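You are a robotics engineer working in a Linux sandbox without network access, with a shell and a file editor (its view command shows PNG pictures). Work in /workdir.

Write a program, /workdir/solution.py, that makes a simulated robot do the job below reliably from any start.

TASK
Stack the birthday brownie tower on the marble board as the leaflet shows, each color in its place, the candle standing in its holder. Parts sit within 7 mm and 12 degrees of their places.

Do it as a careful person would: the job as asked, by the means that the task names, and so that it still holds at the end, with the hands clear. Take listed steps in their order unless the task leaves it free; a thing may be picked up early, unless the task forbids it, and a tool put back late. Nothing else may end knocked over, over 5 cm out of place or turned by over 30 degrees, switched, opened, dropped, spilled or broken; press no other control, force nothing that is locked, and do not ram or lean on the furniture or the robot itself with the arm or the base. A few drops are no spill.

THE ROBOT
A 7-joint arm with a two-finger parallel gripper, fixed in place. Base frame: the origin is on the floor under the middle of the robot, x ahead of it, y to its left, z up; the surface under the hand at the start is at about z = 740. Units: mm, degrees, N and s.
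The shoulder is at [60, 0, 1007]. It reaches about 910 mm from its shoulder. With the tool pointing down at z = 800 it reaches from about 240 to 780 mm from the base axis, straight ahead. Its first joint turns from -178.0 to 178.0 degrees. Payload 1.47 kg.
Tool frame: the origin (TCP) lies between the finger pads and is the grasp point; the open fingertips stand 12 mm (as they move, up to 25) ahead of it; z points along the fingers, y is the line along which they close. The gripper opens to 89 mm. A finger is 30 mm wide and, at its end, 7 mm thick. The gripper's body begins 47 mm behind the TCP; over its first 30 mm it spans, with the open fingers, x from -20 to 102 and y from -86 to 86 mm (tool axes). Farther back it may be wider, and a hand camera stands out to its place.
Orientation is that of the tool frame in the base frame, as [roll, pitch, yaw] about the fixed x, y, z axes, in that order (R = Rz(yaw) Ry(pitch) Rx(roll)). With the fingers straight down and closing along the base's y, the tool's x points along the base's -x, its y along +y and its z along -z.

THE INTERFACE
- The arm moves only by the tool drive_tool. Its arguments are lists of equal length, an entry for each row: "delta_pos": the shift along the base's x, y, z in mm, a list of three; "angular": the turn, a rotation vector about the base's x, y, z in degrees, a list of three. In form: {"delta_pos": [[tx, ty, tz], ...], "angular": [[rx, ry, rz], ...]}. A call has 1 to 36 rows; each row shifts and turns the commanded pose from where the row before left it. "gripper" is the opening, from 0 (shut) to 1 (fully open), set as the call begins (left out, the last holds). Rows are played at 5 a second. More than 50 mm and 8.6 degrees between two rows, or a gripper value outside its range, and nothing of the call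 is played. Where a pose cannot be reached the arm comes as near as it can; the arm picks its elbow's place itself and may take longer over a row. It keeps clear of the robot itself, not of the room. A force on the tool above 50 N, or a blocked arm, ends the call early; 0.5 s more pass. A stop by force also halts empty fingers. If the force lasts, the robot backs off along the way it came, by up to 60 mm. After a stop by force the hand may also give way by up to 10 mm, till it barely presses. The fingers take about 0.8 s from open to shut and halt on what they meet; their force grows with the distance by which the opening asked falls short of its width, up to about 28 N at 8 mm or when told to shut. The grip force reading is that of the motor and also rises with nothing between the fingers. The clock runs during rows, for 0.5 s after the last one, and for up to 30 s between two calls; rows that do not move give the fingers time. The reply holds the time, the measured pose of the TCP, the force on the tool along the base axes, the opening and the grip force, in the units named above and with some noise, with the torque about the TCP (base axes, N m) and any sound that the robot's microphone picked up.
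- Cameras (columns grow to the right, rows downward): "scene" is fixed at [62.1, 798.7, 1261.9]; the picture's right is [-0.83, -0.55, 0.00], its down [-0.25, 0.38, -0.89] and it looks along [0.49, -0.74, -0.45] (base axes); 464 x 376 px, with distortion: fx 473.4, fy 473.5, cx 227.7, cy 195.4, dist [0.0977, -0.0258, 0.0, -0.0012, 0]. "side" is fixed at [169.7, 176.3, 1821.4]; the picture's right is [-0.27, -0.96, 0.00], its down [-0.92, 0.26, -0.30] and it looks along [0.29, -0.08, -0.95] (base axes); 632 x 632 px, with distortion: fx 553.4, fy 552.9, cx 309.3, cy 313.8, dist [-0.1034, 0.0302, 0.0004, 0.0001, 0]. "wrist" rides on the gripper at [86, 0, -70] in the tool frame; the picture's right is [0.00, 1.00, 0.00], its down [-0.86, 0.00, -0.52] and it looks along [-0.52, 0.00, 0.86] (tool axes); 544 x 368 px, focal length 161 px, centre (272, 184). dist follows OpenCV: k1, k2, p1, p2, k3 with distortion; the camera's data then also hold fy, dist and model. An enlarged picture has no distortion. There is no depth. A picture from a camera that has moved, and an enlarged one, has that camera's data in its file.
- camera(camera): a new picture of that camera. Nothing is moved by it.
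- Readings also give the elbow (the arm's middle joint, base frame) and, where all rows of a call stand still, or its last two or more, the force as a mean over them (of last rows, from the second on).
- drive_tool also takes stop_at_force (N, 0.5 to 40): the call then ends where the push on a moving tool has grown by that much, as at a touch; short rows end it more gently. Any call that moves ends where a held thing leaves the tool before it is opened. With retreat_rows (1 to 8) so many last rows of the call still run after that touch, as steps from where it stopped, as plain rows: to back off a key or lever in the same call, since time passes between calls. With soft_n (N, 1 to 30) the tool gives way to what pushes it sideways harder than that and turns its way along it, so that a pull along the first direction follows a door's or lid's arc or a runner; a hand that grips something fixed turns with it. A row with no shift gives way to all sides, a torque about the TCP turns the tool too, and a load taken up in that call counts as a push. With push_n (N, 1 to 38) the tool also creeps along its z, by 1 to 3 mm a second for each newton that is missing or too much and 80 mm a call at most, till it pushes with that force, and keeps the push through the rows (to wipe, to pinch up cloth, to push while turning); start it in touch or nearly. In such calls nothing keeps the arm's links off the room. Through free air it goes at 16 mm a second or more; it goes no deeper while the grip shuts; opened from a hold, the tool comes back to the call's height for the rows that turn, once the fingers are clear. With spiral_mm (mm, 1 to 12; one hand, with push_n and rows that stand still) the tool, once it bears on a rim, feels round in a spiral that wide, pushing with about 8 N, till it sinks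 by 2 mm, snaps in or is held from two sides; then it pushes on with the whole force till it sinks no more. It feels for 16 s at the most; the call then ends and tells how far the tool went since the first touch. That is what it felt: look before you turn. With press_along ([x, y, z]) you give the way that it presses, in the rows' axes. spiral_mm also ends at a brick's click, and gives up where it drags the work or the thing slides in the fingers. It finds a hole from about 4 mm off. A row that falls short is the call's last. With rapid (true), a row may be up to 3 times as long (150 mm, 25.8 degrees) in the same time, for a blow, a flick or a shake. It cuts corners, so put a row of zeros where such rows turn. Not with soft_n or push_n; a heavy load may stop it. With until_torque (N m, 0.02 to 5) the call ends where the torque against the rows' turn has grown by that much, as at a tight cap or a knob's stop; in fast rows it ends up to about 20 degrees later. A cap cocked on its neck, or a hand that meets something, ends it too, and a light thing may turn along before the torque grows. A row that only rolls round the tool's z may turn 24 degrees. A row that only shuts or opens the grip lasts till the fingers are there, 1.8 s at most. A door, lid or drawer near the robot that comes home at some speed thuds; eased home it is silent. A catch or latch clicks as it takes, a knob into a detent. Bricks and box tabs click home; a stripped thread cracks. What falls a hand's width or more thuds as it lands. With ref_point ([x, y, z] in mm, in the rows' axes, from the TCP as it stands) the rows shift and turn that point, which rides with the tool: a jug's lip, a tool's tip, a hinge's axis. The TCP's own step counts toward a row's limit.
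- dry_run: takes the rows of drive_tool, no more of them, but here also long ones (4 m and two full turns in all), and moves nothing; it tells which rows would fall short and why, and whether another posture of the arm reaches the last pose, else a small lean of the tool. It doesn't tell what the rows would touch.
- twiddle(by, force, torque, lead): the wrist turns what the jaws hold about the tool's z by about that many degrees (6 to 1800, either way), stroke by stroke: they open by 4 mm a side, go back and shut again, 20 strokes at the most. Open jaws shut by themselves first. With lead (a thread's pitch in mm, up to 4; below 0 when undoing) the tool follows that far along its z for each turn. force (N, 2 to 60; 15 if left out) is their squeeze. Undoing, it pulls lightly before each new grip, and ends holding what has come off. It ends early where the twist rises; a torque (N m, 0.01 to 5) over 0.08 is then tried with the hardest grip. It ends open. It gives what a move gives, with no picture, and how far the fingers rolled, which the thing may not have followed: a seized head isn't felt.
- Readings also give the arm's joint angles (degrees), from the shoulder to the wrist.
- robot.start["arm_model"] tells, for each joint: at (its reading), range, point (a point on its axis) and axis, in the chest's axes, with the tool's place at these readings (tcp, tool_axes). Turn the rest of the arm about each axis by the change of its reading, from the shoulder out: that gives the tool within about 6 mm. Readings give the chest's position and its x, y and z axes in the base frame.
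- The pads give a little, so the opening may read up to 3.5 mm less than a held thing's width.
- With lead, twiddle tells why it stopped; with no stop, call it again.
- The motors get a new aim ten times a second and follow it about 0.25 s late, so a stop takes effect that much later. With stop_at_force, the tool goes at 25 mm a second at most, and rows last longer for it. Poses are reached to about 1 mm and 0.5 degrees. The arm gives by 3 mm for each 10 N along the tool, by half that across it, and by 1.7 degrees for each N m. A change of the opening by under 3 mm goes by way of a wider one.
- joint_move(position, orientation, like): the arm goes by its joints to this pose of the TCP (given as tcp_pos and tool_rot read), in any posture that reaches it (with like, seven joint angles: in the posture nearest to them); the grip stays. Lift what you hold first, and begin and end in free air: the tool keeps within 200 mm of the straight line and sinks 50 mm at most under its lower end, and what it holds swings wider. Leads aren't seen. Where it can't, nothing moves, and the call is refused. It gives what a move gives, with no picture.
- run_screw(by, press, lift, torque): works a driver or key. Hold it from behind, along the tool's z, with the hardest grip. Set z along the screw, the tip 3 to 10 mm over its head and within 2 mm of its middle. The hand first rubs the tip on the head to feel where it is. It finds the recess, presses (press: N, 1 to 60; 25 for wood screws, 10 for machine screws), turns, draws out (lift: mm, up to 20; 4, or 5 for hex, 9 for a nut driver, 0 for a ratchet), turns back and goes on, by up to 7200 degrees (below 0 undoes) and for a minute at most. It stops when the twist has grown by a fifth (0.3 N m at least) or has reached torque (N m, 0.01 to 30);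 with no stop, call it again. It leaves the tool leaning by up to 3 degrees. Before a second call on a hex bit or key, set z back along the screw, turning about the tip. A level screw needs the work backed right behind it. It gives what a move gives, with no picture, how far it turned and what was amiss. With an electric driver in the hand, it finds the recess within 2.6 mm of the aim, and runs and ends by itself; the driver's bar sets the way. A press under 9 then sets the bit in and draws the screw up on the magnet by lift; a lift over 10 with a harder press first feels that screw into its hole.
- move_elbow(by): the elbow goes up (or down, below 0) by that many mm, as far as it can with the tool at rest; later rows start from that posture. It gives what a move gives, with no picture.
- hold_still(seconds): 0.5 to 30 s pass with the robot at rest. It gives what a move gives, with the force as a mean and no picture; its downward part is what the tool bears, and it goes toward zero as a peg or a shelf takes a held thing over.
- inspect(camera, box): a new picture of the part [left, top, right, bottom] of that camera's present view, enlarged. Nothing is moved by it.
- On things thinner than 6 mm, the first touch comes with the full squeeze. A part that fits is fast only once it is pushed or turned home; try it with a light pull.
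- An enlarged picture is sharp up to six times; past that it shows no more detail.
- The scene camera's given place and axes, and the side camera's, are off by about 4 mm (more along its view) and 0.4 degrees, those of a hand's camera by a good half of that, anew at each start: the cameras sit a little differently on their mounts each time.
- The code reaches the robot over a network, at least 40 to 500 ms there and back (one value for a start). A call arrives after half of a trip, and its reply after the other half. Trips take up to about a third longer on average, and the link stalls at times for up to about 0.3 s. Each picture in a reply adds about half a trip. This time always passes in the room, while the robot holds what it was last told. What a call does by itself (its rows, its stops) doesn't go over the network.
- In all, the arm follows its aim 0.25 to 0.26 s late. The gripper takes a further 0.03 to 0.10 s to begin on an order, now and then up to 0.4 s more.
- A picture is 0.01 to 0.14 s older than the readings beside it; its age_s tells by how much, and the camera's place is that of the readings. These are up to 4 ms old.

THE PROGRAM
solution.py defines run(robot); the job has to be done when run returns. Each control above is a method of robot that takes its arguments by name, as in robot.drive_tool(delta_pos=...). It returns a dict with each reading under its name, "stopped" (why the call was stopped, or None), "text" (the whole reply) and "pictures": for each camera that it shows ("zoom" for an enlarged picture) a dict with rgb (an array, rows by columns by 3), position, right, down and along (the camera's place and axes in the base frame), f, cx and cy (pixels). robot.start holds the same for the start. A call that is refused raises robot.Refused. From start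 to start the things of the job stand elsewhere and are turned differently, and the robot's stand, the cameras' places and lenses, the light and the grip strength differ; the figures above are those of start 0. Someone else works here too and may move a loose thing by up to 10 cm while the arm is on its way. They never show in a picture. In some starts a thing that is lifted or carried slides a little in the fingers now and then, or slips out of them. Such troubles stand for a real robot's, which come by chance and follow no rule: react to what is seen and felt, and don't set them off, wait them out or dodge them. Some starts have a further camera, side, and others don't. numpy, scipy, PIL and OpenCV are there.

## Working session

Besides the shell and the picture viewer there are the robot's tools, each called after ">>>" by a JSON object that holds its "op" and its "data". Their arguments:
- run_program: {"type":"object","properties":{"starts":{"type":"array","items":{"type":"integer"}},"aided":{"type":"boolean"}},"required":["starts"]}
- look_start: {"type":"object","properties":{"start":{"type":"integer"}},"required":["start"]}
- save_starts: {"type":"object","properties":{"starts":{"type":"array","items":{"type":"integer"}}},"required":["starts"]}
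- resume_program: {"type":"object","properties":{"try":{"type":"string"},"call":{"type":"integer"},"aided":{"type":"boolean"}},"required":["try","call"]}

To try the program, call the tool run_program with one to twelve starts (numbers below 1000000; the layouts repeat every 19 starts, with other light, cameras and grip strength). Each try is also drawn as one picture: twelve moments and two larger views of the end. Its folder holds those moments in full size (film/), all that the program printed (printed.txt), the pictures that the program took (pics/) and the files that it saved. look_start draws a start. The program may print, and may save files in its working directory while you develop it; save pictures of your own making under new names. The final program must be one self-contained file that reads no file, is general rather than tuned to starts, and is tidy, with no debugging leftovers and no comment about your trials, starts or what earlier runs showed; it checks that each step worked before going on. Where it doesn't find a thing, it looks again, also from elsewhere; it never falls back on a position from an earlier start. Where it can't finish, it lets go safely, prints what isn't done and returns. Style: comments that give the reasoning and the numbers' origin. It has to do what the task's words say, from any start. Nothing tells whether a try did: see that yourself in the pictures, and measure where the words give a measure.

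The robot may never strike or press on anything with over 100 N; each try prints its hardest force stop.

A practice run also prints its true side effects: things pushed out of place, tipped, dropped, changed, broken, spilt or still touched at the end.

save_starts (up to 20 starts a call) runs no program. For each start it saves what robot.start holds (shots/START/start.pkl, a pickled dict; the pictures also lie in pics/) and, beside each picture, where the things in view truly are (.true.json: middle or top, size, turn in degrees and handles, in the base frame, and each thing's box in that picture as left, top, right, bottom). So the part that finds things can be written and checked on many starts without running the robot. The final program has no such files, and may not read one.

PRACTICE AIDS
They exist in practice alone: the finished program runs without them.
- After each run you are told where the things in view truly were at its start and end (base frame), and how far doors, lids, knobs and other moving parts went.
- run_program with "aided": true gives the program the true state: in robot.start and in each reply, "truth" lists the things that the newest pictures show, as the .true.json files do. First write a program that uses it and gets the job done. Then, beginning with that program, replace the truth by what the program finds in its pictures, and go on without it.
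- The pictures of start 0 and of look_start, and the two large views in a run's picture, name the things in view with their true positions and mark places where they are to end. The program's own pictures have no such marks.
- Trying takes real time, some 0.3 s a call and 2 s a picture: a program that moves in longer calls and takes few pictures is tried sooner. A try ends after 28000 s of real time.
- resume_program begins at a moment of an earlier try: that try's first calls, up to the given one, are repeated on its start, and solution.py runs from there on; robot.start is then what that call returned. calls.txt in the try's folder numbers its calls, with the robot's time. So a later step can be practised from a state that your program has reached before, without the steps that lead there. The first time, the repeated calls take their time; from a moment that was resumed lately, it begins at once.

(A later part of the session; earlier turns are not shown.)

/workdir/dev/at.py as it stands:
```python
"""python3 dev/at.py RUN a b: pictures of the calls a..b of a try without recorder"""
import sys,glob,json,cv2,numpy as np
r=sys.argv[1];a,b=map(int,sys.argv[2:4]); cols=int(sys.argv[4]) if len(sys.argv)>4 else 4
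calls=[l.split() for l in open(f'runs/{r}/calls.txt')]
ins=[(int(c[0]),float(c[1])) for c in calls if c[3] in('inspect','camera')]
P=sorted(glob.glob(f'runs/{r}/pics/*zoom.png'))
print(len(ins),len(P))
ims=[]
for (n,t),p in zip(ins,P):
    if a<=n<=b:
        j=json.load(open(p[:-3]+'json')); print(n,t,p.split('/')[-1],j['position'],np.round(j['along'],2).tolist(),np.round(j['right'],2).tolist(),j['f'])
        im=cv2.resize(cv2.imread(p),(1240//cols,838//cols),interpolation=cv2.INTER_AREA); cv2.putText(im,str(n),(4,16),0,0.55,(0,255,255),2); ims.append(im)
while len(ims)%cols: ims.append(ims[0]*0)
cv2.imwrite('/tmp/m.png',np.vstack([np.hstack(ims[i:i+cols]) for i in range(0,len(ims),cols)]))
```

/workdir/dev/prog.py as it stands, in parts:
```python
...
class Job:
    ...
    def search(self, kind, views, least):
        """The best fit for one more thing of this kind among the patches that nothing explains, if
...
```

View /tmp/m.png

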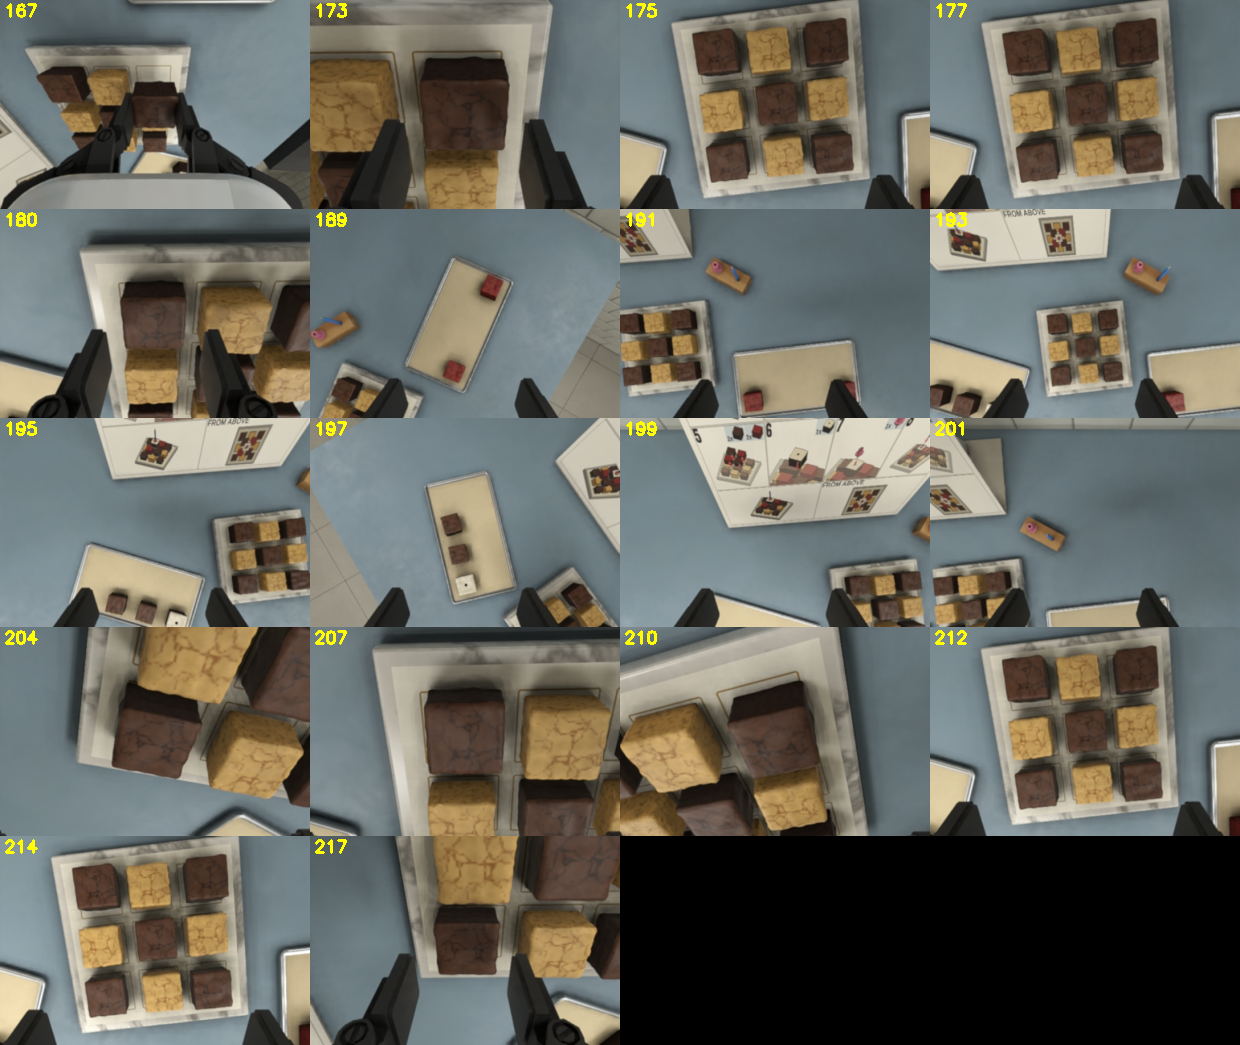

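>>> {"op": "run_program", "data": {"starts": [206,207,208,209,210,211]}}

```text
start 206: the program ran to its end; ended at 540 s after 346 calls; force stops 0; side effects: none; picture: runs/034_start206/film.png
truly, at the start (base frame, mm): marble board middle [585.0, -5.0, 749.0], turned -80.0 degrees; fudge brownie middle [538.0, 287.0, 758.0], turned -105.0 degrees; blondie middle [666.0, -360.0, 758.0], turned -84.0 degrees; blondie middle [572.0, 429.0, 758.0], turned -102.0 degrees; blondie middle [584.0, -295.0, 758.0], turned -87.0 degrees; blondie middle [595.0, 198.0, 758.0], turned -107.0 degrees; fudge brownie middle [652.0, -215.0, 758.0], turned -81.0 degrees; fudge brownie middle [629.0, 340.0, 758.0], turned -102.0 degrees; fudge brownie middle [591.0, -368.0, 758.0], turned -84.0 degrees; fudge brownie middle [555.0, 358.0, 758.0], turned -100.0 degrees; red velvet square middle [598.0, -440.0, 758.0], turned -84.0 degrees; fudge brownie middle [612.0, 269.0, 758.0], turned -99.0 degrees; fudge brownie middle [659.0, -288.0, 758.0], turned -87.0 degrees; red velvet square middle [576.0, -223.0, 758.0], turned -84.0 degrees; iced square middle [521.0, 216.0, 758.0], turned -104.0 degrees; candle holder middle [789.0, -101.0, 762.0], turned -103.0 degrees
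truly, at the end (base frame, mm): marble board middle [585.0, -5.0, 749.0], turned -80.0 degrees; fudge brownie middle [517.0, 43.0, 772.0], turned -80.0 degrees; blondie middle [575.0, 53.0, 772.0], turned -169.0 degrees; blondie middle [595.0, -61.0, 772.0], turned -169.0 degrees; blondie middle [528.0, -16.0, 772.0], turned -79.0 degrees; blondie middle [640.0, 5.0, 772.0], turned -79.0 degrees; fudge brownie middle [585.0, -6.0, 772.0], turned -80.0 degrees; fudge brownie middle [610.0, 29.0, 800.0], turned -80.0 degrees; fudge brownie middle [540.0, -74.0, 772.0], turned -80.0 degrees; fudge brownie middle [564.0, -38.0, 800.0], turned -80.0 degrees; red velvet square middle [552.0, 21.0, 800.0], turned -80.0 degrees; fudge brownie middle [631.0, 66.0, 772.0], turned -79.0 degrees; fudge brownie middle [653.0, -53.0, 772.0], turned -79.0 degrees; red velvet square middle [619.0, -29.0, 800.0], turned -170.0 degrees; iced square middle [584.0, -6.0, 828.0], turned -80.0 degrees; candle holder middle [585.0, -6.0, 842.0], turned -73.0 degrees
The tower stands, with holder and candle.

start 207: the program ran to its end; ended at 475 s after 335 calls; force stops 0; side effects: none; picture: runs/034_start207/film.png
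truly, at the start (base frame, mm): marble board middle [596.0, 8.0, 749.0], turned -92.0 degrees; fudge brownie middle [603.0, 300.0, 758.0], turned -87.0 degrees; blondie middle [539.0, -321.0, 758.0], turned -72.0 degrees; blondie middle [594.0, 446.0, 758.0], turned -84.0 degrees; blondie middle [444.0, -275.0, 758.0], turned -74.0 degrees; blondie middle [684.0, 232.0, 758.0], turned -90.0 degrees; fudge brownie middle [493.0, -182.0, 758.0], turned -69.0 degrees; fudge brownie middle [674.0, 378.0, 758.0], turned -84.0 degrees; fudge brownie middle [467.0, -345.0, 758.0], turned -72.0 degrees; fudge brownie middle [599.0, 373.0, 758.0], turned -83.0 degrees; red velvet square middle [490.0, -414.0, 758.0], turned -71.0 degrees; fudge brownie middle [679.0, 305.0, 758.0], turned -81.0 degrees; fudge brownie middle [516.0, -252.0, 758.0], turned -75.0 degrees; red velvet square middle [421.0, -206.0, 758.0], turned -71.0 degrees; iced square middle [608.0, 227.0, 758.0], turned -86.0 degrees; candle holder middle [863.0, -82.0, 762.0], turned -112.0 degrees
truly, at the end (base frame, mm): marble board middle [596.0, 8.0, 749.0], turned -92.0 degrees; fudge brownie middle [651.0, -54.0, 772.0], turned -92.0 degrees; blondie middle [595.0, -50.0, 772.0], turned -1.0 degrees; blondie middle [597.0, 64.0, 772.0], turned -1.0 degrees; blondie middle [537.0, 9.0, 772.0], turned -91.0 degrees; blondie middle [650.0, 6.0, 772.0], turned -92.0 degrees; fudge brownie middle [595.0, 7.0, 772.0], turned -91.0 degrees; fudge brownie middle [568.0, -20.0, 800.0], turned -92.0 degrees; fudge brownie middle [624.0, 35.0, 800.0], turned -92.0 degrees; fudge brownie middle [538.0, -50.0, 772.0], turned -92.0 degrees; red velvet square middle [569.0, 40.0, 800.0], turned -92.0 degrees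; fudge brownie middle [654.0, 66.0, 772.0], turned -92.0 degrees; fudge brownie middle [540.0, 69.0, 772.0], turned -91.0 degrees; red velvet square middle [623.0, -22.0, 800.0], turned -2.0 degrees; iced square middle [596.0, 8.0, 828.0], turned -92.0 degrees; candle holder middle [596.0, 7.0, 842.0], turned -83.0 degrees
The tower stands, with holder and candle.

start 208: the program ran to its end; ended at 470 s after 345 calls; force stops 0; side effects: none; picture: runs/034_start208/film.png
truly, at the start (base frame, mm): marble board middle [570.0, 14.0, 749.0], turned -91.0 degrees; fudge brownie middle [571.0, 314.0, 758.0], turned -107.0 degrees; blondie middle [608.0, -341.0, 758.0], turned -91.0 degrees; blondie middle [609.0, 455.0, 758.0], turned -104.0 degrees; blondie middle [533.0, -266.0, 758.0], turned -93.0 degrees; blondie middle [625.0, 224.0, 758.0], turned -109.0 degrees; fudge brownie middle [610.0, -195.0, 758.0], turned -88.0 degrees; fudge brownie middle [663.0, 365.0, 758.0], turned -104.0 degrees; fudge brownie middle [532.0, -339.0, 758.0], turned -91.0 degrees; fudge brownie middle [590.0, 385.0, 758.0], turned -102.0 degrees; red velvet square middle [530.0, -412.0, 758.0], turned -91.0 degrees; fudge brownie middle [644.0, 294.0, 758.0], turned -100.0 degrees; fudge brownie middle [609.0, -268.0, 758.0], turned -94.0 degrees; red velvet square middle [534.0, -193.0, 758.0], turned -91.0 degrees; iced square middle [551.0, 244.0, 758.0], turned -105.0 degrees; candle holder middle [778.0, -176.0, 762.0], turned -69.0 degrees
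truly, at the end (base frame, mm): marble board middle [570.0, 14.0, 749.0], turned -91.0 degrees; fudge brownie middle [630.0, 73.0, 772.0], turned -90.0 degrees; blondie middle [569.0, 70.0, 772.0], turned 0.0 degrees; blondie middle [570.0, -44.0, 772.0], turned -91.0 degrees; blondie middle [625.0, 15.0, 772.0], turned -91.0 degrees; blondie middle [511.0, 15.0, 772.0], turned -90.0 degrees; fudge brownie middle [570.0, 13.0, 772.0], turned -90.0 degrees; fudge brownie middle [600.0, 43.0, 800.0], turned -90.0 degrees; fudge brownie middle [513.0, -44.0, 772.0], turned -90.0 degrees; fudge brownie middle [541.0, -16.0, 800.0], turned 180.0 degrees; red velvet square middle [541.0, 48.0, 800.0], turned -90.0 degrees; fudge brownie middle [628.0, -45.0, 772.0], turned 179.0 degrees; fudge brownie middle [513.0, 76.0, 772.0], turned -90.0 degrees; red velvet square middle [598.0, -14.0, 800.0], turned 0.0 degrees; iced square middle [570.0, 15.0, 828.0], turned -90.0 degrees; candle holder middle [570.0, 15.0, 842.0], turned -65.0 degrees
The tower stands, with holder and candle.

start 209: the program ran to its end; ended at 905 s after 321 calls; force stops 0; side effects: none; picture: runs/034_start209/film.png
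truly, at the start (base frame, mm): marble board middle [584.0, 3.0, 749.0], turned -91.0 degrees; fudge brownie middle [457.0, 292.0, 758.0], turned -101.0 degrees; blondie middle [648.0, -344.0, 758.0], turned -76.0 degrees; blondie middle [482.0, 436.0, 758.0], turned -98.0 degrees; blondie middle [557.0, -291.0, 758.0], turned -79.0 degrees; blondie middle [520.0, 208.0, 758.0], turned -103.0 degrees; fudge brownie middle [613.0, -202.0, 758.0], turned -73.0 degrees; fudge brownie middle [545.0, 351.0, 758.0], turned -98.0 degrees; fudge brownie middle [574.0, -362.0, 758.0], turned -76.0 degrees; fudge brownie middle [470.0, 364.0, 758.0], turned -96.0 degrees; red velvet square middle [591.0, -433.0, 758.0], turned -76.0 degrees; fudge brownie middle [532.0, 280.0, 758.0], turned -95.0 degrees; fudge brownie middle [630.0, -273.0, 758.0], turned -79.0 degrees; red velvet square middle [539.0, -220.0, 758.0], turned -76.0 degrees; iced square middle [445.0, 220.0, 758.0], turned -100.0 degrees; candle holder middle [788.0, -157.0, 762.0], turned -93.0 degrees
truly, at the end (base frame, mm): marble board middle [584.0, 3.0, 749.0], turned -91.0 degrees; fudge brownie middle [457.0, 292.0, 758.0], turned -101.0 degrees; blondie middle [648.0, -344.0, 758.0], turned -76.0 degrees; blondie middle [482.0, 436.0, 758.0], turned -98.0 degrees; blondie middle [557.0, -291.0, 758.0], turned -79.0 degrees; blondie middle [520.0, 208.0, 758.0], turned -103.0 degrees; fudge brownie middle [613.0, -202.0, 758.0], turned -73.0 degrees; fudge brownie middle [545.0, 351.0, 758.0], turned -98.0 degrees; fudge brownie middle [574.0, -362.0, 758.0], turned -76.0 degrees; fudge brownie middle [470.0, 364.0, 758.0], turned -96.0 degrees; red velvet square middle [591.0, -433.0, 758.0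], turned -76.0 degrees; fudge brownie middle [532.0, 280.0, 758.0], turned -95.0 degrees; fudge brownie middle [630.0, -273.0, 758.0], turned -79.0 degrees; red velvet square middle [539.0, -220.0, 758.0], turned -76.0 degrees; iced square middle [445.0, 220.0, 758.0], turned -100.0 degrees; candle holder middle [788.0, -157.0, 762.0], turned -93.0 degrees
Looking again (Mishap): the arm fell short of its goal
Looking again (Mishap): the arm fell short of its goal
Looking again (Mishap): the board's outlines are not where the board was
Looking again (Mishap): the board's outlines are not where the board was
Looking again (Mishap): the fudge is not where it seemed to be
Looking again (Mishap): the fudge is not where it seemed to be
Looking again (Mishap): the fudge is not where it seemed to be
Looking again (Mishap): the fudge is not where it seemed to be
Looking again (Mishap): the fudge is not where it seemed to be
Looking again (Mishap): the fudge is not where it seemed to be
Looking again (Mishap): the fudge is not where it seemed to be
Looking again (Mishap): the fudge is not where it seemed to be
Looking again (Mishap): the fudge is not where it seemed to be
Not done: fudge square at (0, 0) of layer 1; blondie square at (1, 0) of layer 1; blondie square at (-1, 0) of layer 1; blondie square at (0, 1) of layer 1; blondie square at (0, -1) of layer 1; fudge square at (1, 1) of layer 1; fudge square at (1, -1) of layer 1; fudge square at (-1, 1) of layer 1; fudge square at (-1, -1) of layer 1; fudge square at (0.5, 0.5) of layer 2; red square at (0.5, -0.5) of layer 2; fudge square at (-0.5, -0.5) of layer 2; red square at (-0.5, 0.5) of layer 2; iced square at (0, 0) of layer 3; holder; candle

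start 210: the program ran to its end; ended at 511 s after 339 calls; force stops 0; side effects: none; picture: runs/034_start210/film.png
truly, at the start (base frame, mm): marble board middle [587.0, -4.0, 749.0], turned -90.0 degrees; fudge brownie middle [502.0, 280.0, 758.0], turned -90.0 degrees; blondie middle [614.0, -373.0, 758.0], turned -96.0 degrees; blondie middle [498.0, 426.0, 758.0], turned -87.0 degrees; blondie middle [547.0, -292.0, 758.0], turned -99.0 degrees; blondie middle [579.0, 209.0, 758.0], turned -92.0 degrees; fudge brownie middle [631.0, -228.0, 758.0], turned -94.0 degrees; fudge brownie middle [576.0, 355.0, 758.0], turned -87.0 degrees; fudge brownie middle [539.0, -365.0, 758.0], turned -96.0 degrees; fudge brownie middle [500.0, 353.0, 758.0], turned -85.0 degrees; red velvet square middle [530.0, -437.0, 758.0], turned -96.0 degrees; fudge brownie middle [578.0, 282.0, 758.0], turned -84.0 degrees; fudge brownie middle [622.0, -301.0, 758.0], turned -100.0 degrees; red velvet square middle [555.0, -220.0, 758.0], turned -96.0 degrees; iced square middle [503.0, 207.0, 758.0], turned -89.0 degrees; candle holder middle [802.0, -156.0, 762.0], turned -64.0 degrees
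truly, at the end (base frame, mm): marble board middle [587.0, -4.0, 749.0], turned -90.0 degrees; fudge brownie middle [529.0, 56.0, 772.0], turned -90.0 degrees; blondie middle [587.0, 54.0, 772.0], turned -180.0 degrees; blondie middle [587.0, -63.0, 772.0], turned 0.0 degrees; blondie middle [529.0, -4.0, 772.0], turned -90.0 degrees; blondie middle [644.0, -5.0, 772.0], turned -90.0 degrees; fudge brownie middle [587.0, -5.0, 772.0], turned -90.0 degrees; fudge brownie middle [530.0, -65.0, 772.0], turned -90.0 degrees; fudge brownie middle [615.0, 23.0, 800.0], turned -90.0 degrees; fudge brownie middle [559.0, -33.0, 800.0], turned -90.0 degrees; red velvet square middle [560.0, 28.0, 800.0], turned -90.0 degrees; fudge brownie middle [645.0, 55.0, 772.0], turned -90.0 degrees; fudge brownie middle [644.0, -64.0, 772.0], turned -90.0 degrees; red velvet square middle [617.0, -34.0, 800.0], turned -180.0 degrees; iced square middle [586.0, -5.0, 828.0], turned -90.0 degrees; candle holder middle [587.0, -5.0, 842.0], turned -35.0 degrees
The tower stands, with holder and candle.

start 211: the program ran to its end; ended at 471 s after 344 calls; force stops 0; side effects: none; picture: runs/034_start211/film.png
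truly, at the start (base frame, mm): marble board middle [653.0, 7.0, 749.0], turned -92.0 degrees; fudge brownie middle [572.0, 253.0, 758.0], turned -84.0 degrees; blondie middle [587.0, -363.0, 758.0], turned -78.0 degrees; blondie middle [555.0, 398.0, 758.0], turned -82.0 degrees; blondie middle [498.0, -308.0, 758.0], turned -80.0 degrees; blondie middle [656.0, 189.0, 758.0], turned -87.0 degrees; fudge brownie middle [557.0, -221.0, 758.0], turned -75.0 degrees; fudge brownie middle [639.0, 334.0, 758.0], turned -81.0 degrees; fudge brownie middle [513.0, -379.0, 758.0], turned -78.0 degrees; fudge brownie middle [563.0, 325.0, 758.0], turned -80.0 degrees; red velvet square middle [528.0, -451.0, 758.0], turned -77.0 degrees; fudge brownie middle [648.0, 262.0, 758.0], turned -78.0 degrees; fudge brownie middle [572.0, -292.0, 758.0], turned -81.0 degrees; red velvet square middle [482.0, -237.0, 758.0], turned -77.0 degrees; iced square middle [581.0, 180.0, 758.0], turned -83.0 degrees; candle holder middle [800.0, -154.0, 762.0], turned -101.0 degrees
truly, at the end (base frame, mm): marble board middle [653.0, 7.0, 749.0], turned -92.0 degrees; fudge brownie middle [710.0, 64.0, 772.0], turned -92.0 degrees; blondie middle [651.0, -53.0, 772.0], turned -2.0 degrees; blondie middle [593.0, 8.0, 772.0], turned -91.0 degrees; blondie middle [654.0, 62.0, 772.0], turned -1.0 degrees; blondie middle [709.0, 4.0, 772.0], turned -92.0 degrees; fudge brownie middle [707.0, -56.0, 772.0], turned -91.0 degrees; fudge brownie middle [597.0, 67.0, 772.0], turned -92.0 degrees; fudge brownie middle [623.0, -21.0, 800.0], turned -91.0 degrees; fudge brownie middle [593.0, -52.0, 772.0], turned -92.0 degrees; red velvet square middle [627.0, 38.0, 800.0], turned -91.0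 degrees; fudge brownie middle [652.0, 6.0, 772.0], turned -91.0 degrees; fudge brownie middle [682.0, 33.0, 800.0], turned -91.0 degrees; red velvet square middle [679.0, -23.0, 800.0], turned -2.0 degrees; iced square middle [654.0, 7.0, 828.0], turned -91.0 degrees; candle holder middle [654.0, 8.0, 842.0], turned -46.0 degrees
The tower stands, with holder and candle.
```

```bash
cd /workdir; python3 dev/at.py 034_start209 1 80 | head -40
```

```text
117 117
3 6.1 004_zoom.png [560.5, -0.5, 1090.9] [-0.0, 0.0, -1.0] [0.0, -1.0, -0.0] 161.2
4 6.4 005_zoom.png [150.7, 821.8, 1309.4] [0.4, -0.76, -0.51] [-0.88, -0.47, 0.0] 818.3
13 23.2 016_zoom.png [560.4, 1.4, 1089.2] [-0.01, -0.0, -1.0] [-0.0, -1.0, 0.0] 161.2
22 41.7 027_zoom.png [559.7, -0.1, 1089.0] [-0.01, -0.0, -1.0] [0.01, -1.0, 0.0] 161.2
24 46.4 030_zoom.png [331.0, 498.4, 994.3] [-0.0, 0.02, -1.0] [-0.98, -0.18, 0.0] 375.4
26 49.2 032_zoom.png [380.8, 382.9, 983.5] [-0.26, 0.45, -0.86] [-0.87, -0.5, 0.0] 373.1
28 52.6 035_zoom.png [380.8, 451.3, 995.4] [-0.36, 0.0, -0.93] [0.0, -1.0, -0.0] 374.7
30 56.0 037_zoom.png [383.7, 521.4, 983.5] [-0.26, -0.45, -0.86] [0.87, -0.5, -0.0] 374.7
32 58.7 040_zoom.png [335.2, 409.1, 993.0] [-0.0, -0.02, -1.0] [0.99, -0.17, 0.0] 374.7
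38 71.6 048_zoom.png [560.2, -2.3, 1089.6] [-0.0, -0.0, -1.0] [0.0, -1.0, 0.0] 161.2
40 76.4 050_zoom.png [335.4, 498.0, 993.7] [-0.01, 0.02, -1.0] [-0.98, -0.18, 0.0] 373.1
42 79.3 053_zoom.png [382.2, 386.4, 984.3] [-0.26, 0.45, -0.86] [-0.86, -0.5, 0.0] 373.1
44 82.7 055_zoom.png [380.0, 454.7, 995.1] [-0.36, -0.0, -0.93] [0.0, -1.0, 0.0] 373.1
46 86.1 058_zoom.png [380.9, 523.9, 983.8] [-0.26, -0.45, -0.86] [0.87, -0.5, -0.0] 374.7
48 88.9 060_zoom.png [334.6, 409.3, 994.2] [-0.01, -0.02, -1.0] [0.99, -0.17, -0.0] 375.4
54 101.8 068_zoom.png [561.9, 0.9, 1089.6] [-0.01, -0.0, -1.0] [-0.0, -1.0, 0.0] 161.2
56 105.8 071_zoom.png [577.1, 48.7, 994.5] [-0.01, 0.02, -1.0] [-0.98, -0.17, 0.0] 375.4
58 108.6 073_zoom.png [625.2, -65.9, 984.3] [-0.26, 0.45, -0.86] [-0.86, -0.51, -0.0] 373.1
60 112.0 076_zoom.png [623.7, 0.3, 996.0] [-0.36, -0.0, -0.93] [-0.0, -1.0, 0.0] 376.3
62 115.4 078_zoom.png [624.9, 69.8, 984.6] [-0.26, -0.45, -0.86] [0.87, -0.5, -0.0] 373.1
64 118.2 081_zoom.png [578.4, -41.3, 993.9] [-0.0, -0.02, -1.0] [0.98, -0.17, 0.0] 374.7
68 130.1 086_zoom.png [452.8, -249.3, 1089.4] [0.0, 0.01, -1.0] [-0.87, -0.5, -0.0] 242.2
70 133.5 088_zoom.png [561.0, -259.6, 1089.6] [-0.0, -0.01, -1.0] [-0.0, -1.0, 0.01] 242.9
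72 136.4 091_zoom.png [563.3, -0.8, 1088.0] [-0.0, -0.01, -1.0] [-0.0, -1.0, 0.01] 241.1
74 139.4 093_zoom.png [563.6, 261.8, 1088.7] [-0.0, -0.0, -1.0] [0.0, -1.0, 0.0] 242.1
76 142.8 096_zoom.png [452.4, 251.1, 1089.4] [-0.0, 0.0, -1.0] [0.87, -0.5, -0.0] 243.1
78 165.7 099_zoom.png [679.7, 251.6, 1093.1] [-0.0, 0.0, -1.0] [0.0, -1.0, -0.0] 245.1
80 170.0 101_zoom.png [678.3, -253.7, 1088.9] [-0.0, 0.0, -1.0] [0.0, -1.0, -0.0] 242.2
```

View /tmp/m.png

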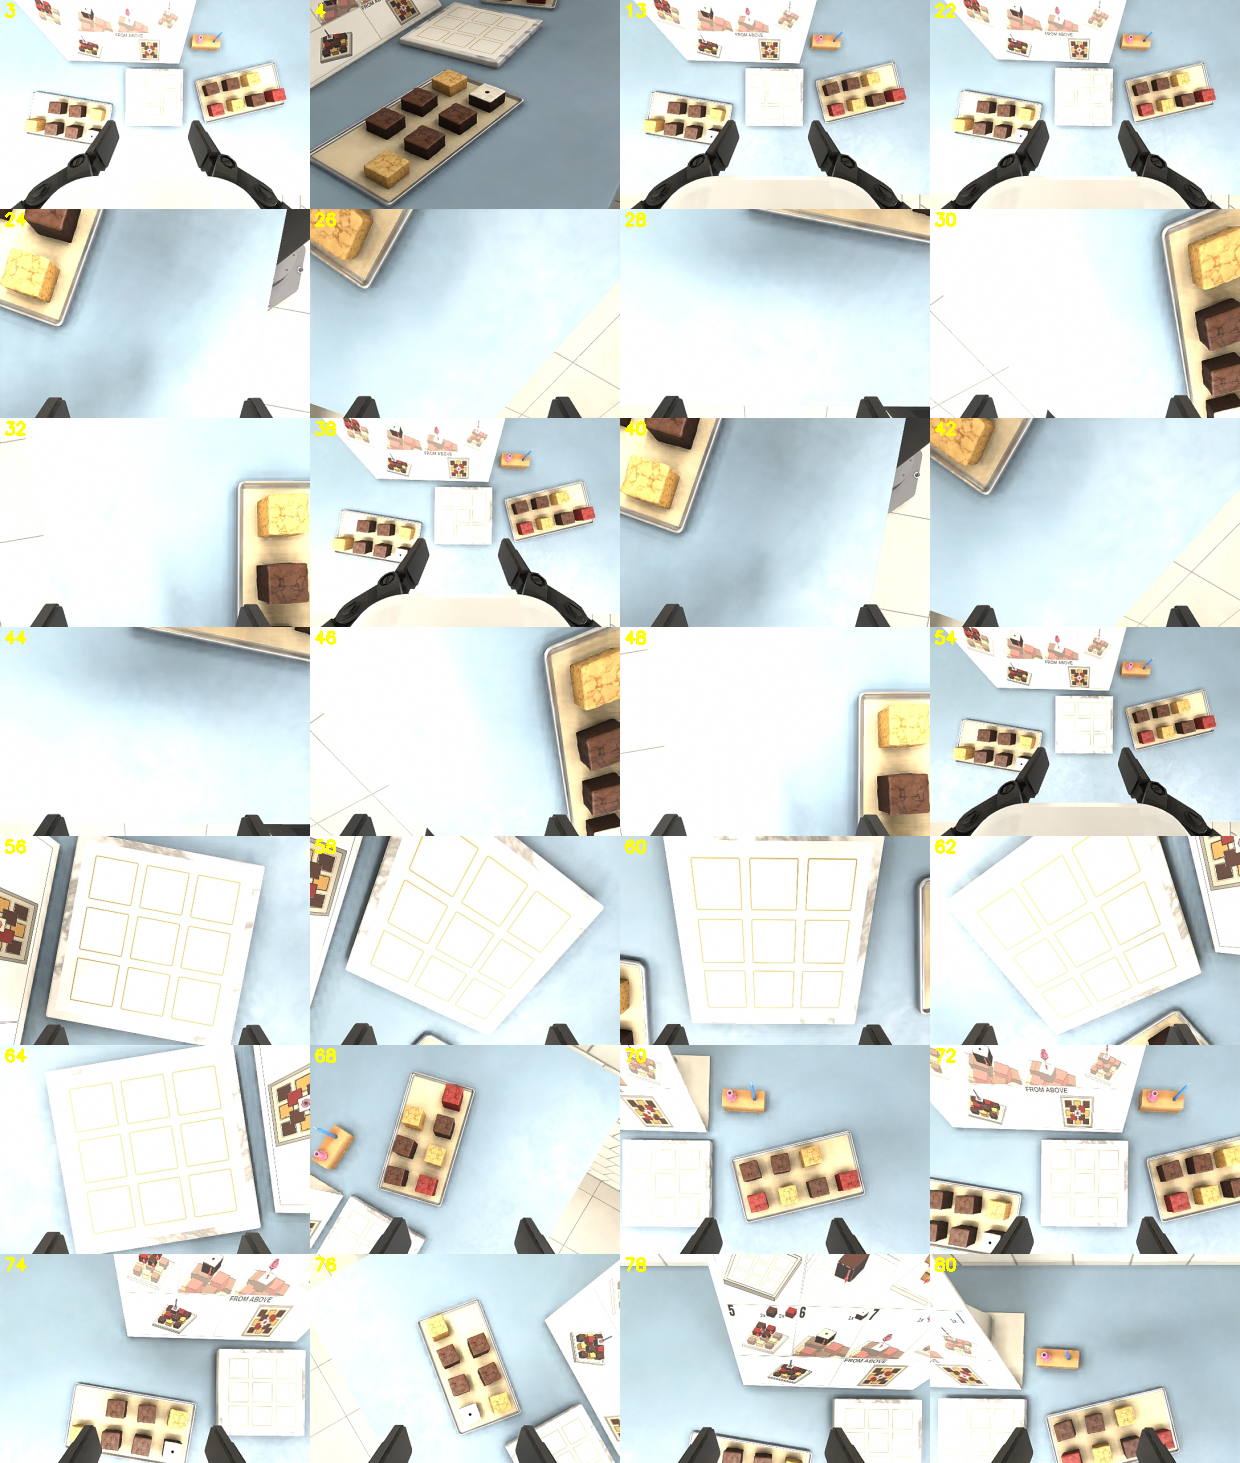

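>>> {"op": "save_starts", "data": {"starts": [209,300,301,302,303,304,305,306,307,308,309,310,311,312,313,314,315,316,317,318]}}

```text
shots/209: start.pkl, pics/000_scene.true.json, pics/000_wrist.true.json, pics/000_side.true.json
shots/300: start.pkl, pics/000_scene.true.json, pics/000_wrist.true.json, pics/000_side.true.json
shots/301: start.pkl, pics/000_scene.true.json, pics/000_wrist.true.json, pics/000_side.true.json
shots/302: start.pkl, pics/000_scene.true.json, pics/000_wrist.true.json, pics/000_side.true.json
shots/303: start.pkl, pics/000_scene.true.json, pics/000_wrist.true.json, pics/000_side.true.json
shots/304: start.pkl, pics/000_scene.true.json, pics/000_wrist.true.json, pics/000_side.true.json
shots/305: start.pkl, pics/000_scene.true.json, pics/000_wrist.true.json, pics/000_side.true.json
shots/306: start.pkl, pics/000_scene.true.json, pics/000_wrist.true.json, pics/000_side.true.json
shots/307: start.pkl, pics/000_scene.true.json, pics/000_wrist.true.json, pics/000_side.true.json
shots/308: start.pkl, pics/000_scene.true.json, pics/000_wrist.true.json, pics/000_side.true.json
shots/309: start.pkl, pics/000_scene.true.json, pics/000_wrist.true.json, pics/000_side.true.json
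shots/310: start.pkl, pics/000_scene.true.json, pics/000_wrist.true.json, pics/000_side.true.json
shots/311: start.pkl, pics/000_scene.true.json, pics/000_wrist.true.json, pics/000_side.true.json
shots/312: start.pkl, pics/000_scene.true.json, pics/000_wrist.true.json, pics/000_side.true.json
shots/313: start.pkl, pics/000_scene.true.json, pics/000_wrist.true.json, pics/000_side.true.json
shots/314: start.pkl, pics/000_scene.true.json, pics/000_wrist.true.json, pics/000_side.true.json
shots/315: start.pkl, pics/000_scene.true.json, pics/000_wrist.true.json, pics/000_side.true.json
shots/316: start.pkl, pics/000_scene.true.json, pics/000_wrist.true.json, pics/000_side.true.json
shots/317: start.pkl, pics/000_scene.true.json, pics/000_wrist.true.json, pics/000_side.true.json
shots/318: start.pkl, pics/000_scene.true.json, pics/000_wrist.true.json, pics/000_side.true.json
```

```bash
cd /workdir; ls shots | tr '\n' ' '; ls shots/209 shots/209/pics; ls runs | wc -l
```

```text
0 1 10 11 12 13 14 15 16 17 18 2 209 3 300 301 302 303 304 305 306 307 308 309 310 311 312 313 314 315 316 317 318 4 5 6 7 8 9 shots/209:
pics
start.pkl

shots/209/pics:
000_scene.json
000_scene.png
000_scene.true.json
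000_side.json
000_side.png
000_side.true.json
000_wrist.json
000_wrist.png
000_wrist.true.json
100
```

```bash
cd /workdir; cat > dev/expo.py <<'E'
import glob,cv2,numpy as np,re,sys
S={}
for p in glob.glob('shots/*/pics/000_wrist.png'): S[int(p.split('/')[1])]=p
for p in glob.glob('runs/*/pics/000_wrist.png'): S.setdefault(int(re.search(r'start(\d+)',p)[1]),p)
R=[]
for s,p in S.items():
    w=cv2.imread(p).astype(float); c=cv2.imread(p.replace('wrist','scene')).astype(float)
    R.append((np.median(w[:220]),s,(w[:220].min(2)>250).mean(),np.median(c),(c.min(2)>250).mean(),w[:220].reshape(-1,3).mean(0)[::-1],p))
R.sort(key=lambda r:r[0])
print(len(R))
for r in R[:8]+R[-10:]: print(r[1],'wrist med %.0f clip %.2f scene med %.0f clip %.2f'%(r[0],r[2],r[3],r[4]),r[5].round())
print('wrist med',np.round([r[0] for r in R]).astype(int).tolist())
print('scene med',sorted((int(r[3]),r[1]) for r in R)[:6],sorted((int(r[3]),r[1]) for r in R)[-8:])
ims=[]
for r in R[:4]+R[-8:]:
    im=np.hstack([cv2.resize(cv2.imread(r[6]),(240,162),interpolation=cv2.INTER_AREA),cv2.resize(cv2.imread(r[6].replace('wrist','scene')),(180,162),interpolation=cv2.INTER_AREA)]); cv2.putText(im,str(r[1]),(4,16),0,0.55,(0,0,255),2); ims.append(im)
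cv2.imwrite('/tmp/m.png',np.vstack([np.hstack(ims[i:i+3]) for i in range(0,12,3)]))
E
python3 dev/expo.py
```

```text
86
115 wrist med 110 clip 0.00 scene med 137 clip 0.00 [102. 109. 107.]
202 wrist med 114 clip 0.00 scene med 130 clip 0.00 [106. 113. 115.]
211 wrist med 115 clip 0.00 scene med 124 clip 0.00 [109. 114. 117.]
149 wrist med 116 clip 0.00 scene med 129 clip 0.00 [117. 115. 108.]
26 wrist med 117 clip 0.00 scene med 130 clip 0.00 [112. 117. 116.]
135 wrist med 118 clip 0.00 scene med 124 clip 0.00 [106. 115. 120.]
307 wrist med 119 clip 0.00 scene med 143 clip 0.00 [109. 118. 120.]
309 wrist med 121 clip 0.00 scene med 137 clip 0.00 [111. 120. 123.]
2 wrist med 152 clip 0.00 scene med 140 clip 0.01 [137. 150. 155.]
152 wrist med 153 clip 0.00 scene med 105 clip 0.00 [143. 155. 155.]
18 wrist med 154 clip 0.02 scene med 132 clip 0.00 [137. 151. 154.]
9 wrist med 156 clip 0.00 scene med 133 clip 0.00 [141. 152. 157.]
145 wrist med 157 clip 0.00 scene med 139 clip 0.00 [142. 154. 156.]
203 wrist med 158 clip 0.00 scene med 138 clip 0.00 [143. 155. 155.]
103 wrist med 159 clip 0.00 scene med 126 clip 0.00 [143. 156. 161.]
8 wrist med 176 clip 0.00 scene med 144 clip 0.00 [157. 174. 179.]
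313 wrist med 213 clip 0.05 scene med 129 clip 0.00 [188. 206. 211.]
209 wrist med 237 clip 0.04 scene med 137 clip 0.00 [214. 229. 231.]
wrist med [110, 114, 115, 116, 117, 118, 119, 121, 123, 124, 124, 125, 125, 125, 125, 126, 127, 128, 128, 129, 129, 130, 131, 131, 131, 131, 132, 132, 132, 132, 133, 133, 133, 133, 133, 135, 135, 136, 136, 136, 136, 136, 136, 137, 137, 137, 137, 137, 138, 138, 138, 138, 139, 139, 140, 140, 140, 141, 141, 144, 144, 144, 144, 145, 146, 146, 147, 147, 147, 148, 149, 149, 149, 150, 151, 151, 152, 153, 154, 156, 157, 158, 159, 176, 213, 237]
scene med [(105, 152), (108, 17), (112, 169), (117, 304), (118, 316), (119, 6)] [(143, 27), (143, 307), (144, 8), (145, 104), (146, 315), (147, 137), (147, 308), (150, 205)]
```

View /tmp/m.png

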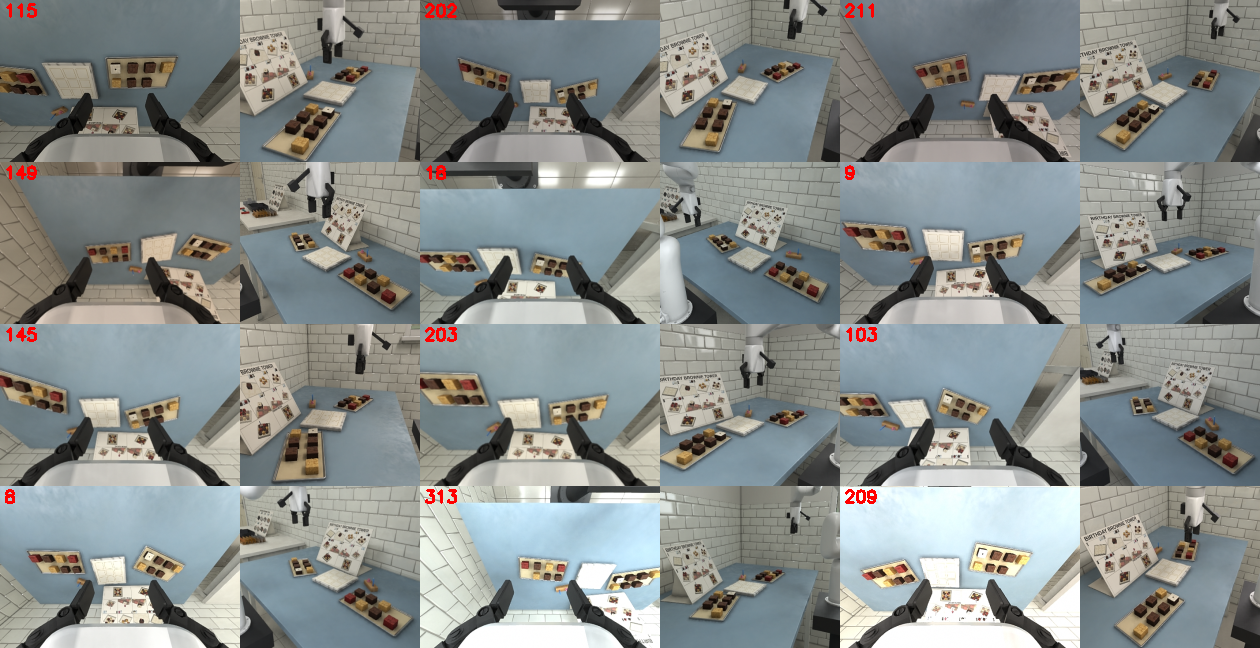

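>>> {"op": "save_starts", "data": {"starts": [319,320,321,322,323,324,325,326,327,328,329,330,331,332,333,334,335,336,337,338]}}

```text
shots/319: start.pkl, pics/000_scene.true.json, pics/000_wrist.true.json, pics/000_side.true.json
shots/320: start.pkl, pics/000_scene.true.json, pics/000_wrist.true.json, pics/000_side.true.json
shots/321: start.pkl, pics/000_scene.true.json, pics/000_wrist.true.json, pics/000_side.true.json
shots/322: start.pkl, pics/000_scene.true.json, pics/000_wrist.true.json, pics/000_side.true.json
shots/323: start.pkl, pics/000_scene.true.json, pics/000_wrist.true.json, pics/000_side.true.json
shots/324: start.pkl, pics/000_scene.true.json, pics/000_wrist.true.json, pics/000_side.true.json
shots/325: start.pkl, pics/000_scene.true.json, pics/000_wrist.true.json, pics/000_side.true.json
shots/326: start.pkl, pics/000_scene.true.json, pics/000_wrist.true.json, pics/000_side.true.json
shots/327: start.pkl, pics/000_scene.true.json, pics/000_wrist.true.json, pics/000_side.true.json
shots/328: start.pkl, pics/000_scene.true.json, pics/000_wrist.true.json, pics/000_side.true.json
shots/329: start.pkl, pics/000_scene.true.json, pics/000_wrist.true.json, pics/000_side.true.json
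shots/330: start.pkl, pics/000_scene.true.json, pics/000_wrist.true.json, pics/000_side.true.json
shots/331: start.pkl, pics/000_scene.true.json, pics/000_wrist.true.json, pics/000_side.true.json
shots/332: start.pkl, pics/000_scene.true.json, pics/000_wrist.true.json, pics/000_side.true.json
shots/333: start.pkl, pics/000_scene.true.json, pics/000_wrist.true.json, pics/000_side.true.json
shots/334: start.pkl, pics/000_scene.true.json, pics/000_wrist.true.json, pics/000_side.true.json
shots/335: start.pkl, pics/000_scene.true.json, pics/000_wrist.true.json, pics/000_side.true.json
shots/336: start.pkl, pics/000_scene.true.json, pics/000_wrist.true.json, pics/000_side.true.json
shots/337: start.pkl, pics/000_scene.true.json, pics/000_wrist.true.json, pics/000_side.true.json
shots/338: start.pkl, pics/000_scene.true.json, pics/000_wrist.true.json, pics/000_side.true.json
```

>>> {"op": "save_starts", "data": {"starts": [339,340,341,342,343,344,345,346,347,348,349,350,351,352,353,354,355,356,357,358]}}

```text
shots/339: start.pkl, pics/000_scene.true.json, pics/000_wrist.true.json, pics/000_side.true.json
shots/340: start.pkl, pics/000_scene.true.json, pics/000_wrist.true.json, pics/000_side.true.json
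shots/341: start.pkl, pics/000_scene.true.json, pics/000_wrist.true.json, pics/000_side.true.json
shots/342: start.pkl, pics/000_scene.true.json, pics/000_wrist.true.json, pics/000_side.true.json
shots/343: start.pkl, pics/000_scene.true.json, pics/000_wrist.true.json, pics/000_side.true.json
shots/344: start.pkl, pics/000_scene.true.json, pics/000_wrist.true.json, pics/000_side.true.json
shots/345: start.pkl, pics/000_scene.true.json, pics/000_wrist.true.json, pics/000_side.true.json
shots/346: start.pkl, pics/000_scene.true.json, pics/000_wrist.true.json, pics/000_side.true.json
shots/347: start.pkl, pics/000_scene.true.json, pics/000_wrist.true.json, pics/000_side.true.json
shots/348: start.pkl, pics/000_scene.true.json, pics/000_wrist.true.json, pics/000_side.true.json
shots/349: start.pkl, pics/000_scene.true.json, pics/000_wrist.true.json, pics/000_side.true.json
shots/350: start.pkl, pics/000_scene.true.json, pics/000_wrist.true.json, pics/000_side.true.json
shots/351: start.pkl, pics/000_scene.true.json, pics/000_wrist.true.json, pics/000_side.true.json
shots/352: start.pkl, pics/000_scene.true.json, pics/000_wrist.true.json, pics/000_side.true.json
shots/353: start.pkl, pics/000_scene.true.json, pics/000_wrist.true.json, pics/000_side.true.json
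shots/354: start.pkl, pics/000_scene.true.json, pics/000_wrist.true.json, pics/000_side.true.json
shots/355: start.pkl, pics/000_scene.true.json, pics/000_wrist.true.json, pics/000_side.true.json
shots/356: start.pkl, pics/000_scene.true.json, pics/000_wrist.true.json, pics/000_side.true.json
shots/357: start.pkl, pics/000_scene.true.json, pics/000_wrist.true.json, pics/000_side.true.json
shots/358: start.pkl, pics/000_scene.true.json, pics/000_wrist.true.json, pics/000_side.true.json
```

>>> {"op": "save_starts", "data": {"starts": [359,360,361,362,363,364,365,366,367,368,369,370,371,372,373,374,375,376,377,378]}}

```text
shots/359: start.pkl, pics/000_scene.true.json, pics/000_wrist.true.json, pics/000_side.true.json
shots/360: start.pkl, pics/000_scene.true.json, pics/000_wrist.true.json, pics/000_side.true.json
shots/361: start.pkl, pics/000_scene.true.json, pics/000_wrist.true.json, pics/000_side.true.json
shots/362: start.pkl, pics/000_scene.true.json, pics/000_wrist.true.json, pics/000_side.true.json
shots/363: start.pkl, pics/000_scene.true.json, pics/000_wrist.true.json, pics/000_side.true.json
shots/364: start.pkl, pics/000_scene.true.json, pics/000_wrist.true.json, pics/000_side.true.json
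shots/365: start.pkl, pics/000_scene.true.json, pics/000_wrist.true.json, pics/000_side.true.json
shots/366: start.pkl, pics/000_scene.true.json, pics/000_wrist.true.json, pics/000_side.true.json
shots/367: start.pkl, pics/000_scene.true.json, pics/000_wrist.true.json, pics/000_side.true.json
shots/368: start.pkl, pics/000_scene.true.json, pics/000_wrist.true.json, pics/000_side.true.json
shots/369: start.pkl, pics/000_scene.true.json, pics/000_wrist.true.json, pics/000_side.true.json
shots/370: start.pkl, pics/000_scene.true.json, pics/000_wrist.true.json, pics/000_side.true.json
shots/371: start.pkl, pics/000_scene.true.json, pics/000_wrist.true.json, pics/000_side.true.json
shots/372: start.pkl, pics/000_scene.true.json, pics/000_wrist.true.json, pics/000_side.true.json
shots/373: start.pkl, pics/000_scene.true.json, pics/000_wrist.true.json, pics/000_side.true.json
shots/374: start.pkl, pics/000_scene.true.json, pics/000_wrist.true.json, pics/000_side.true.json
shots/375: start.pkl, pics/000_scene.true.json, pics/000_wrist.true.json, pics/000_side.true.json
shots/376: start.pkl, pics/000_scene.true.json, pics/000_wrist.true.json, pics/000_side.true.json
shots/377: start.pkl, pics/000_scene.true.json, pics/000_wrist.true.json, pics/000_side.true.json
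shots/378: start.pkl, pics/000_scene.true.json, pics/000_wrist.true.json, pics/000_side.true.json
```

>>> {"op": "save_starts", "data": {"starts": [379,380,381,382,383,384,385,386,387,388,389,390,391,392,393,394,395,396,397,398]}}

```text
shots/379: start.pkl, pics/000_scene.true.json, pics/000_wrist.true.json, pics/000_side.true.json
shots/380: start.pkl, pics/000_scene.true.json, pics/000_wrist.true.json, pics/000_side.true.json
shots/381: start.pkl, pics/000_scene.true.json, pics/000_wrist.true.json, pics/000_side.true.json
shots/382: start.pkl, pics/000_scene.true.json, pics/000_wrist.true.json, pics/000_side.true.json
shots/383: start.pkl, pics/000_scene.true.json, pics/000_wrist.true.json, pics/000_side.true.json
shots/384: start.pkl, pics/000_scene.true.json, pics/000_wrist.true.json, pics/000_side.true.json
shots/385: start.pkl, pics/000_scene.true.json, pics/000_wrist.true.json, pics/000_side.true.json
shots/386: start.pkl, pics/000_scene.true.json, pics/000_wrist.true.json, pics/000_side.true.json
shots/387: start.pkl, pics/000_scene.true.json, pics/000_wrist.true.json, pics/000_side.true.json
shots/388: start.pkl, pics/000_scene.true.json, pics/000_wrist.true.json, pics/000_side.true.json
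shots/389: start.pkl, pics/000_scene.true.json, pics/000_wrist.true.json, pics/000_side.true.json
shots/390: start.pkl, pics/000_scene.true.json, pics/000_wrist.true.json, pics/000_side.true.json
shots/391: start.pkl, pics/000_scene.true.json, pics/000_wrist.true.json, pics/000_side.true.json
shots/392: start.pkl, pics/000_scene.true.json, pics/000_wrist.true.json, pics/000_side.true.json
shots/393: start.pkl, pics/000_scene.true.json, pics/000_wrist.true.json, pics/000_side.true.json
shots/394: start.pkl, pics/000_scene.true.json, pics/000_wrist.true.json, pics/000_side.true.json
shots/395: start.pkl, pics/000_scene.true.json, pics/000_wrist.true.json, pics/000_side.true.json
shots/396: start.pkl, pics/000_scene.true.json, pics/000_wrist.true.json, pics/000_side.true.json
shots/397: start.pkl, pics/000_scene.true.json, pics/000_wrist.true.json, pics/000_side.true.json
shots/398: start.pkl, pics/000_scene.true.json, pics/000_wrist.true.json, pics/000_side.true.json
```

```bash
cd /workdir; python3 dev/expo.py
```

```text
166
342 wrist med 109 clip 0.00 scene med 117 clip 0.00 [100. 109. 112.]
115 wrist med 110 clip 0.00 scene med 137 clip 0.00 [102. 109. 107.]
362 wrist med 111 clip 0.00 scene med 126 clip 0.00 [110. 110. 110.]
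373 wrist med 113 clip 0.00 scene med 136 clip 0.02 [103. 111. 112.]
202 wrist med 114 clip 0.00 scene med 130 clip 0.00 [106. 113. 115.]
211 wrist med 115 clip 0.00 scene med 124 clip 0.00 [109. 114. 117.]
357 wrist med 116 clip 0.00 scene med 121 clip 0.00 [104. 115. 118.]
149 wrist med 116 clip 0.00 scene med 129 clip 0.00 [117. 115. 108.]
379 wrist med 155 clip 0.00 scene med 107 clip 0.00 [140. 155. 161.]
325 wrist med 155 clip 0.00 scene med 131 clip 0.00 [134. 146. 153.]
9 wrist med 156 clip 0.00 scene med 133 clip 0.00 [141. 152. 157.]
145 wrist med 157 clip 0.00 scene med 139 clip 0.00 [142. 154. 156.]
203 wrist med 158 clip 0.00 scene med 138 clip 0.00 [143. 155. 155.]
103 wrist med 159 clip 0.00 scene med 126 clip 0.00 [143. 156. 161.]
332 wrist med 170 clip 0.00 scene med 137 clip 0.00 [143. 167. 175.]
8 wrist med 176 clip 0.00 scene med 144 clip 0.00 [157. 174. 179.]
313 wrist med 213 clip 0.05 scene med 129 clip 0.00 [188. 206. 211.]
209 wrist med 237 clip 0.04 scene med 137 clip 0.00 [214. 229. 231.]
wrist med [109, 110, 111, 113, 114, 115, 116, 116, 117, 118, 119, 119, 119, 120, 121, 121, 121, 122, 122, 123, 123, 123, 124, 124, 124, 125, 125, 125, 125, 126, 126, 126, 126, 127, 127, 128, 128, 129, 129, 129, 130, 130, 130, 130, 130, 131, 131, 131, 131, 131, 131, 131, 131, 131, 132, 132, 132, 132, 132, 132, 133, 133, 133, 133, 133, 133, 133, 133, 134, 134, 134, 135, 135, 135, 135, 136, 136, 136, 136, 136, 136, 136, 137, 137, 137, 137, 137, 137, 138, 138, 138, 138, 138, 138, 138, 138, 138, 138, 139, 139, 139, 139, 140, 140, 140, 140, 140, 140, 140, 141, 141, 141, 141, 142, 142, 142, 144, 144, 144, 144, 144, 144, 144, 145, 145, 145, 146, 146, 146, 146, 147, 147, 147, 147, 148, 148, 148, 149, 149, 149, 149, 149, 150, 150, 151, 151, 151, 151, 151, 151, 152, 153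, 154, 154, 154, 155, 155, 155, 156, 157, 158, 159, 170, 176, 213, 237]
scene med [(105, 152), (107, 379), (108, 17), (110, 328), (112, 169), (116, 395)] [(147, 308), (148, 347), (150, 205), (151, 330), (152, 324), (160, 358), (161, 370), (164, 390)]
```

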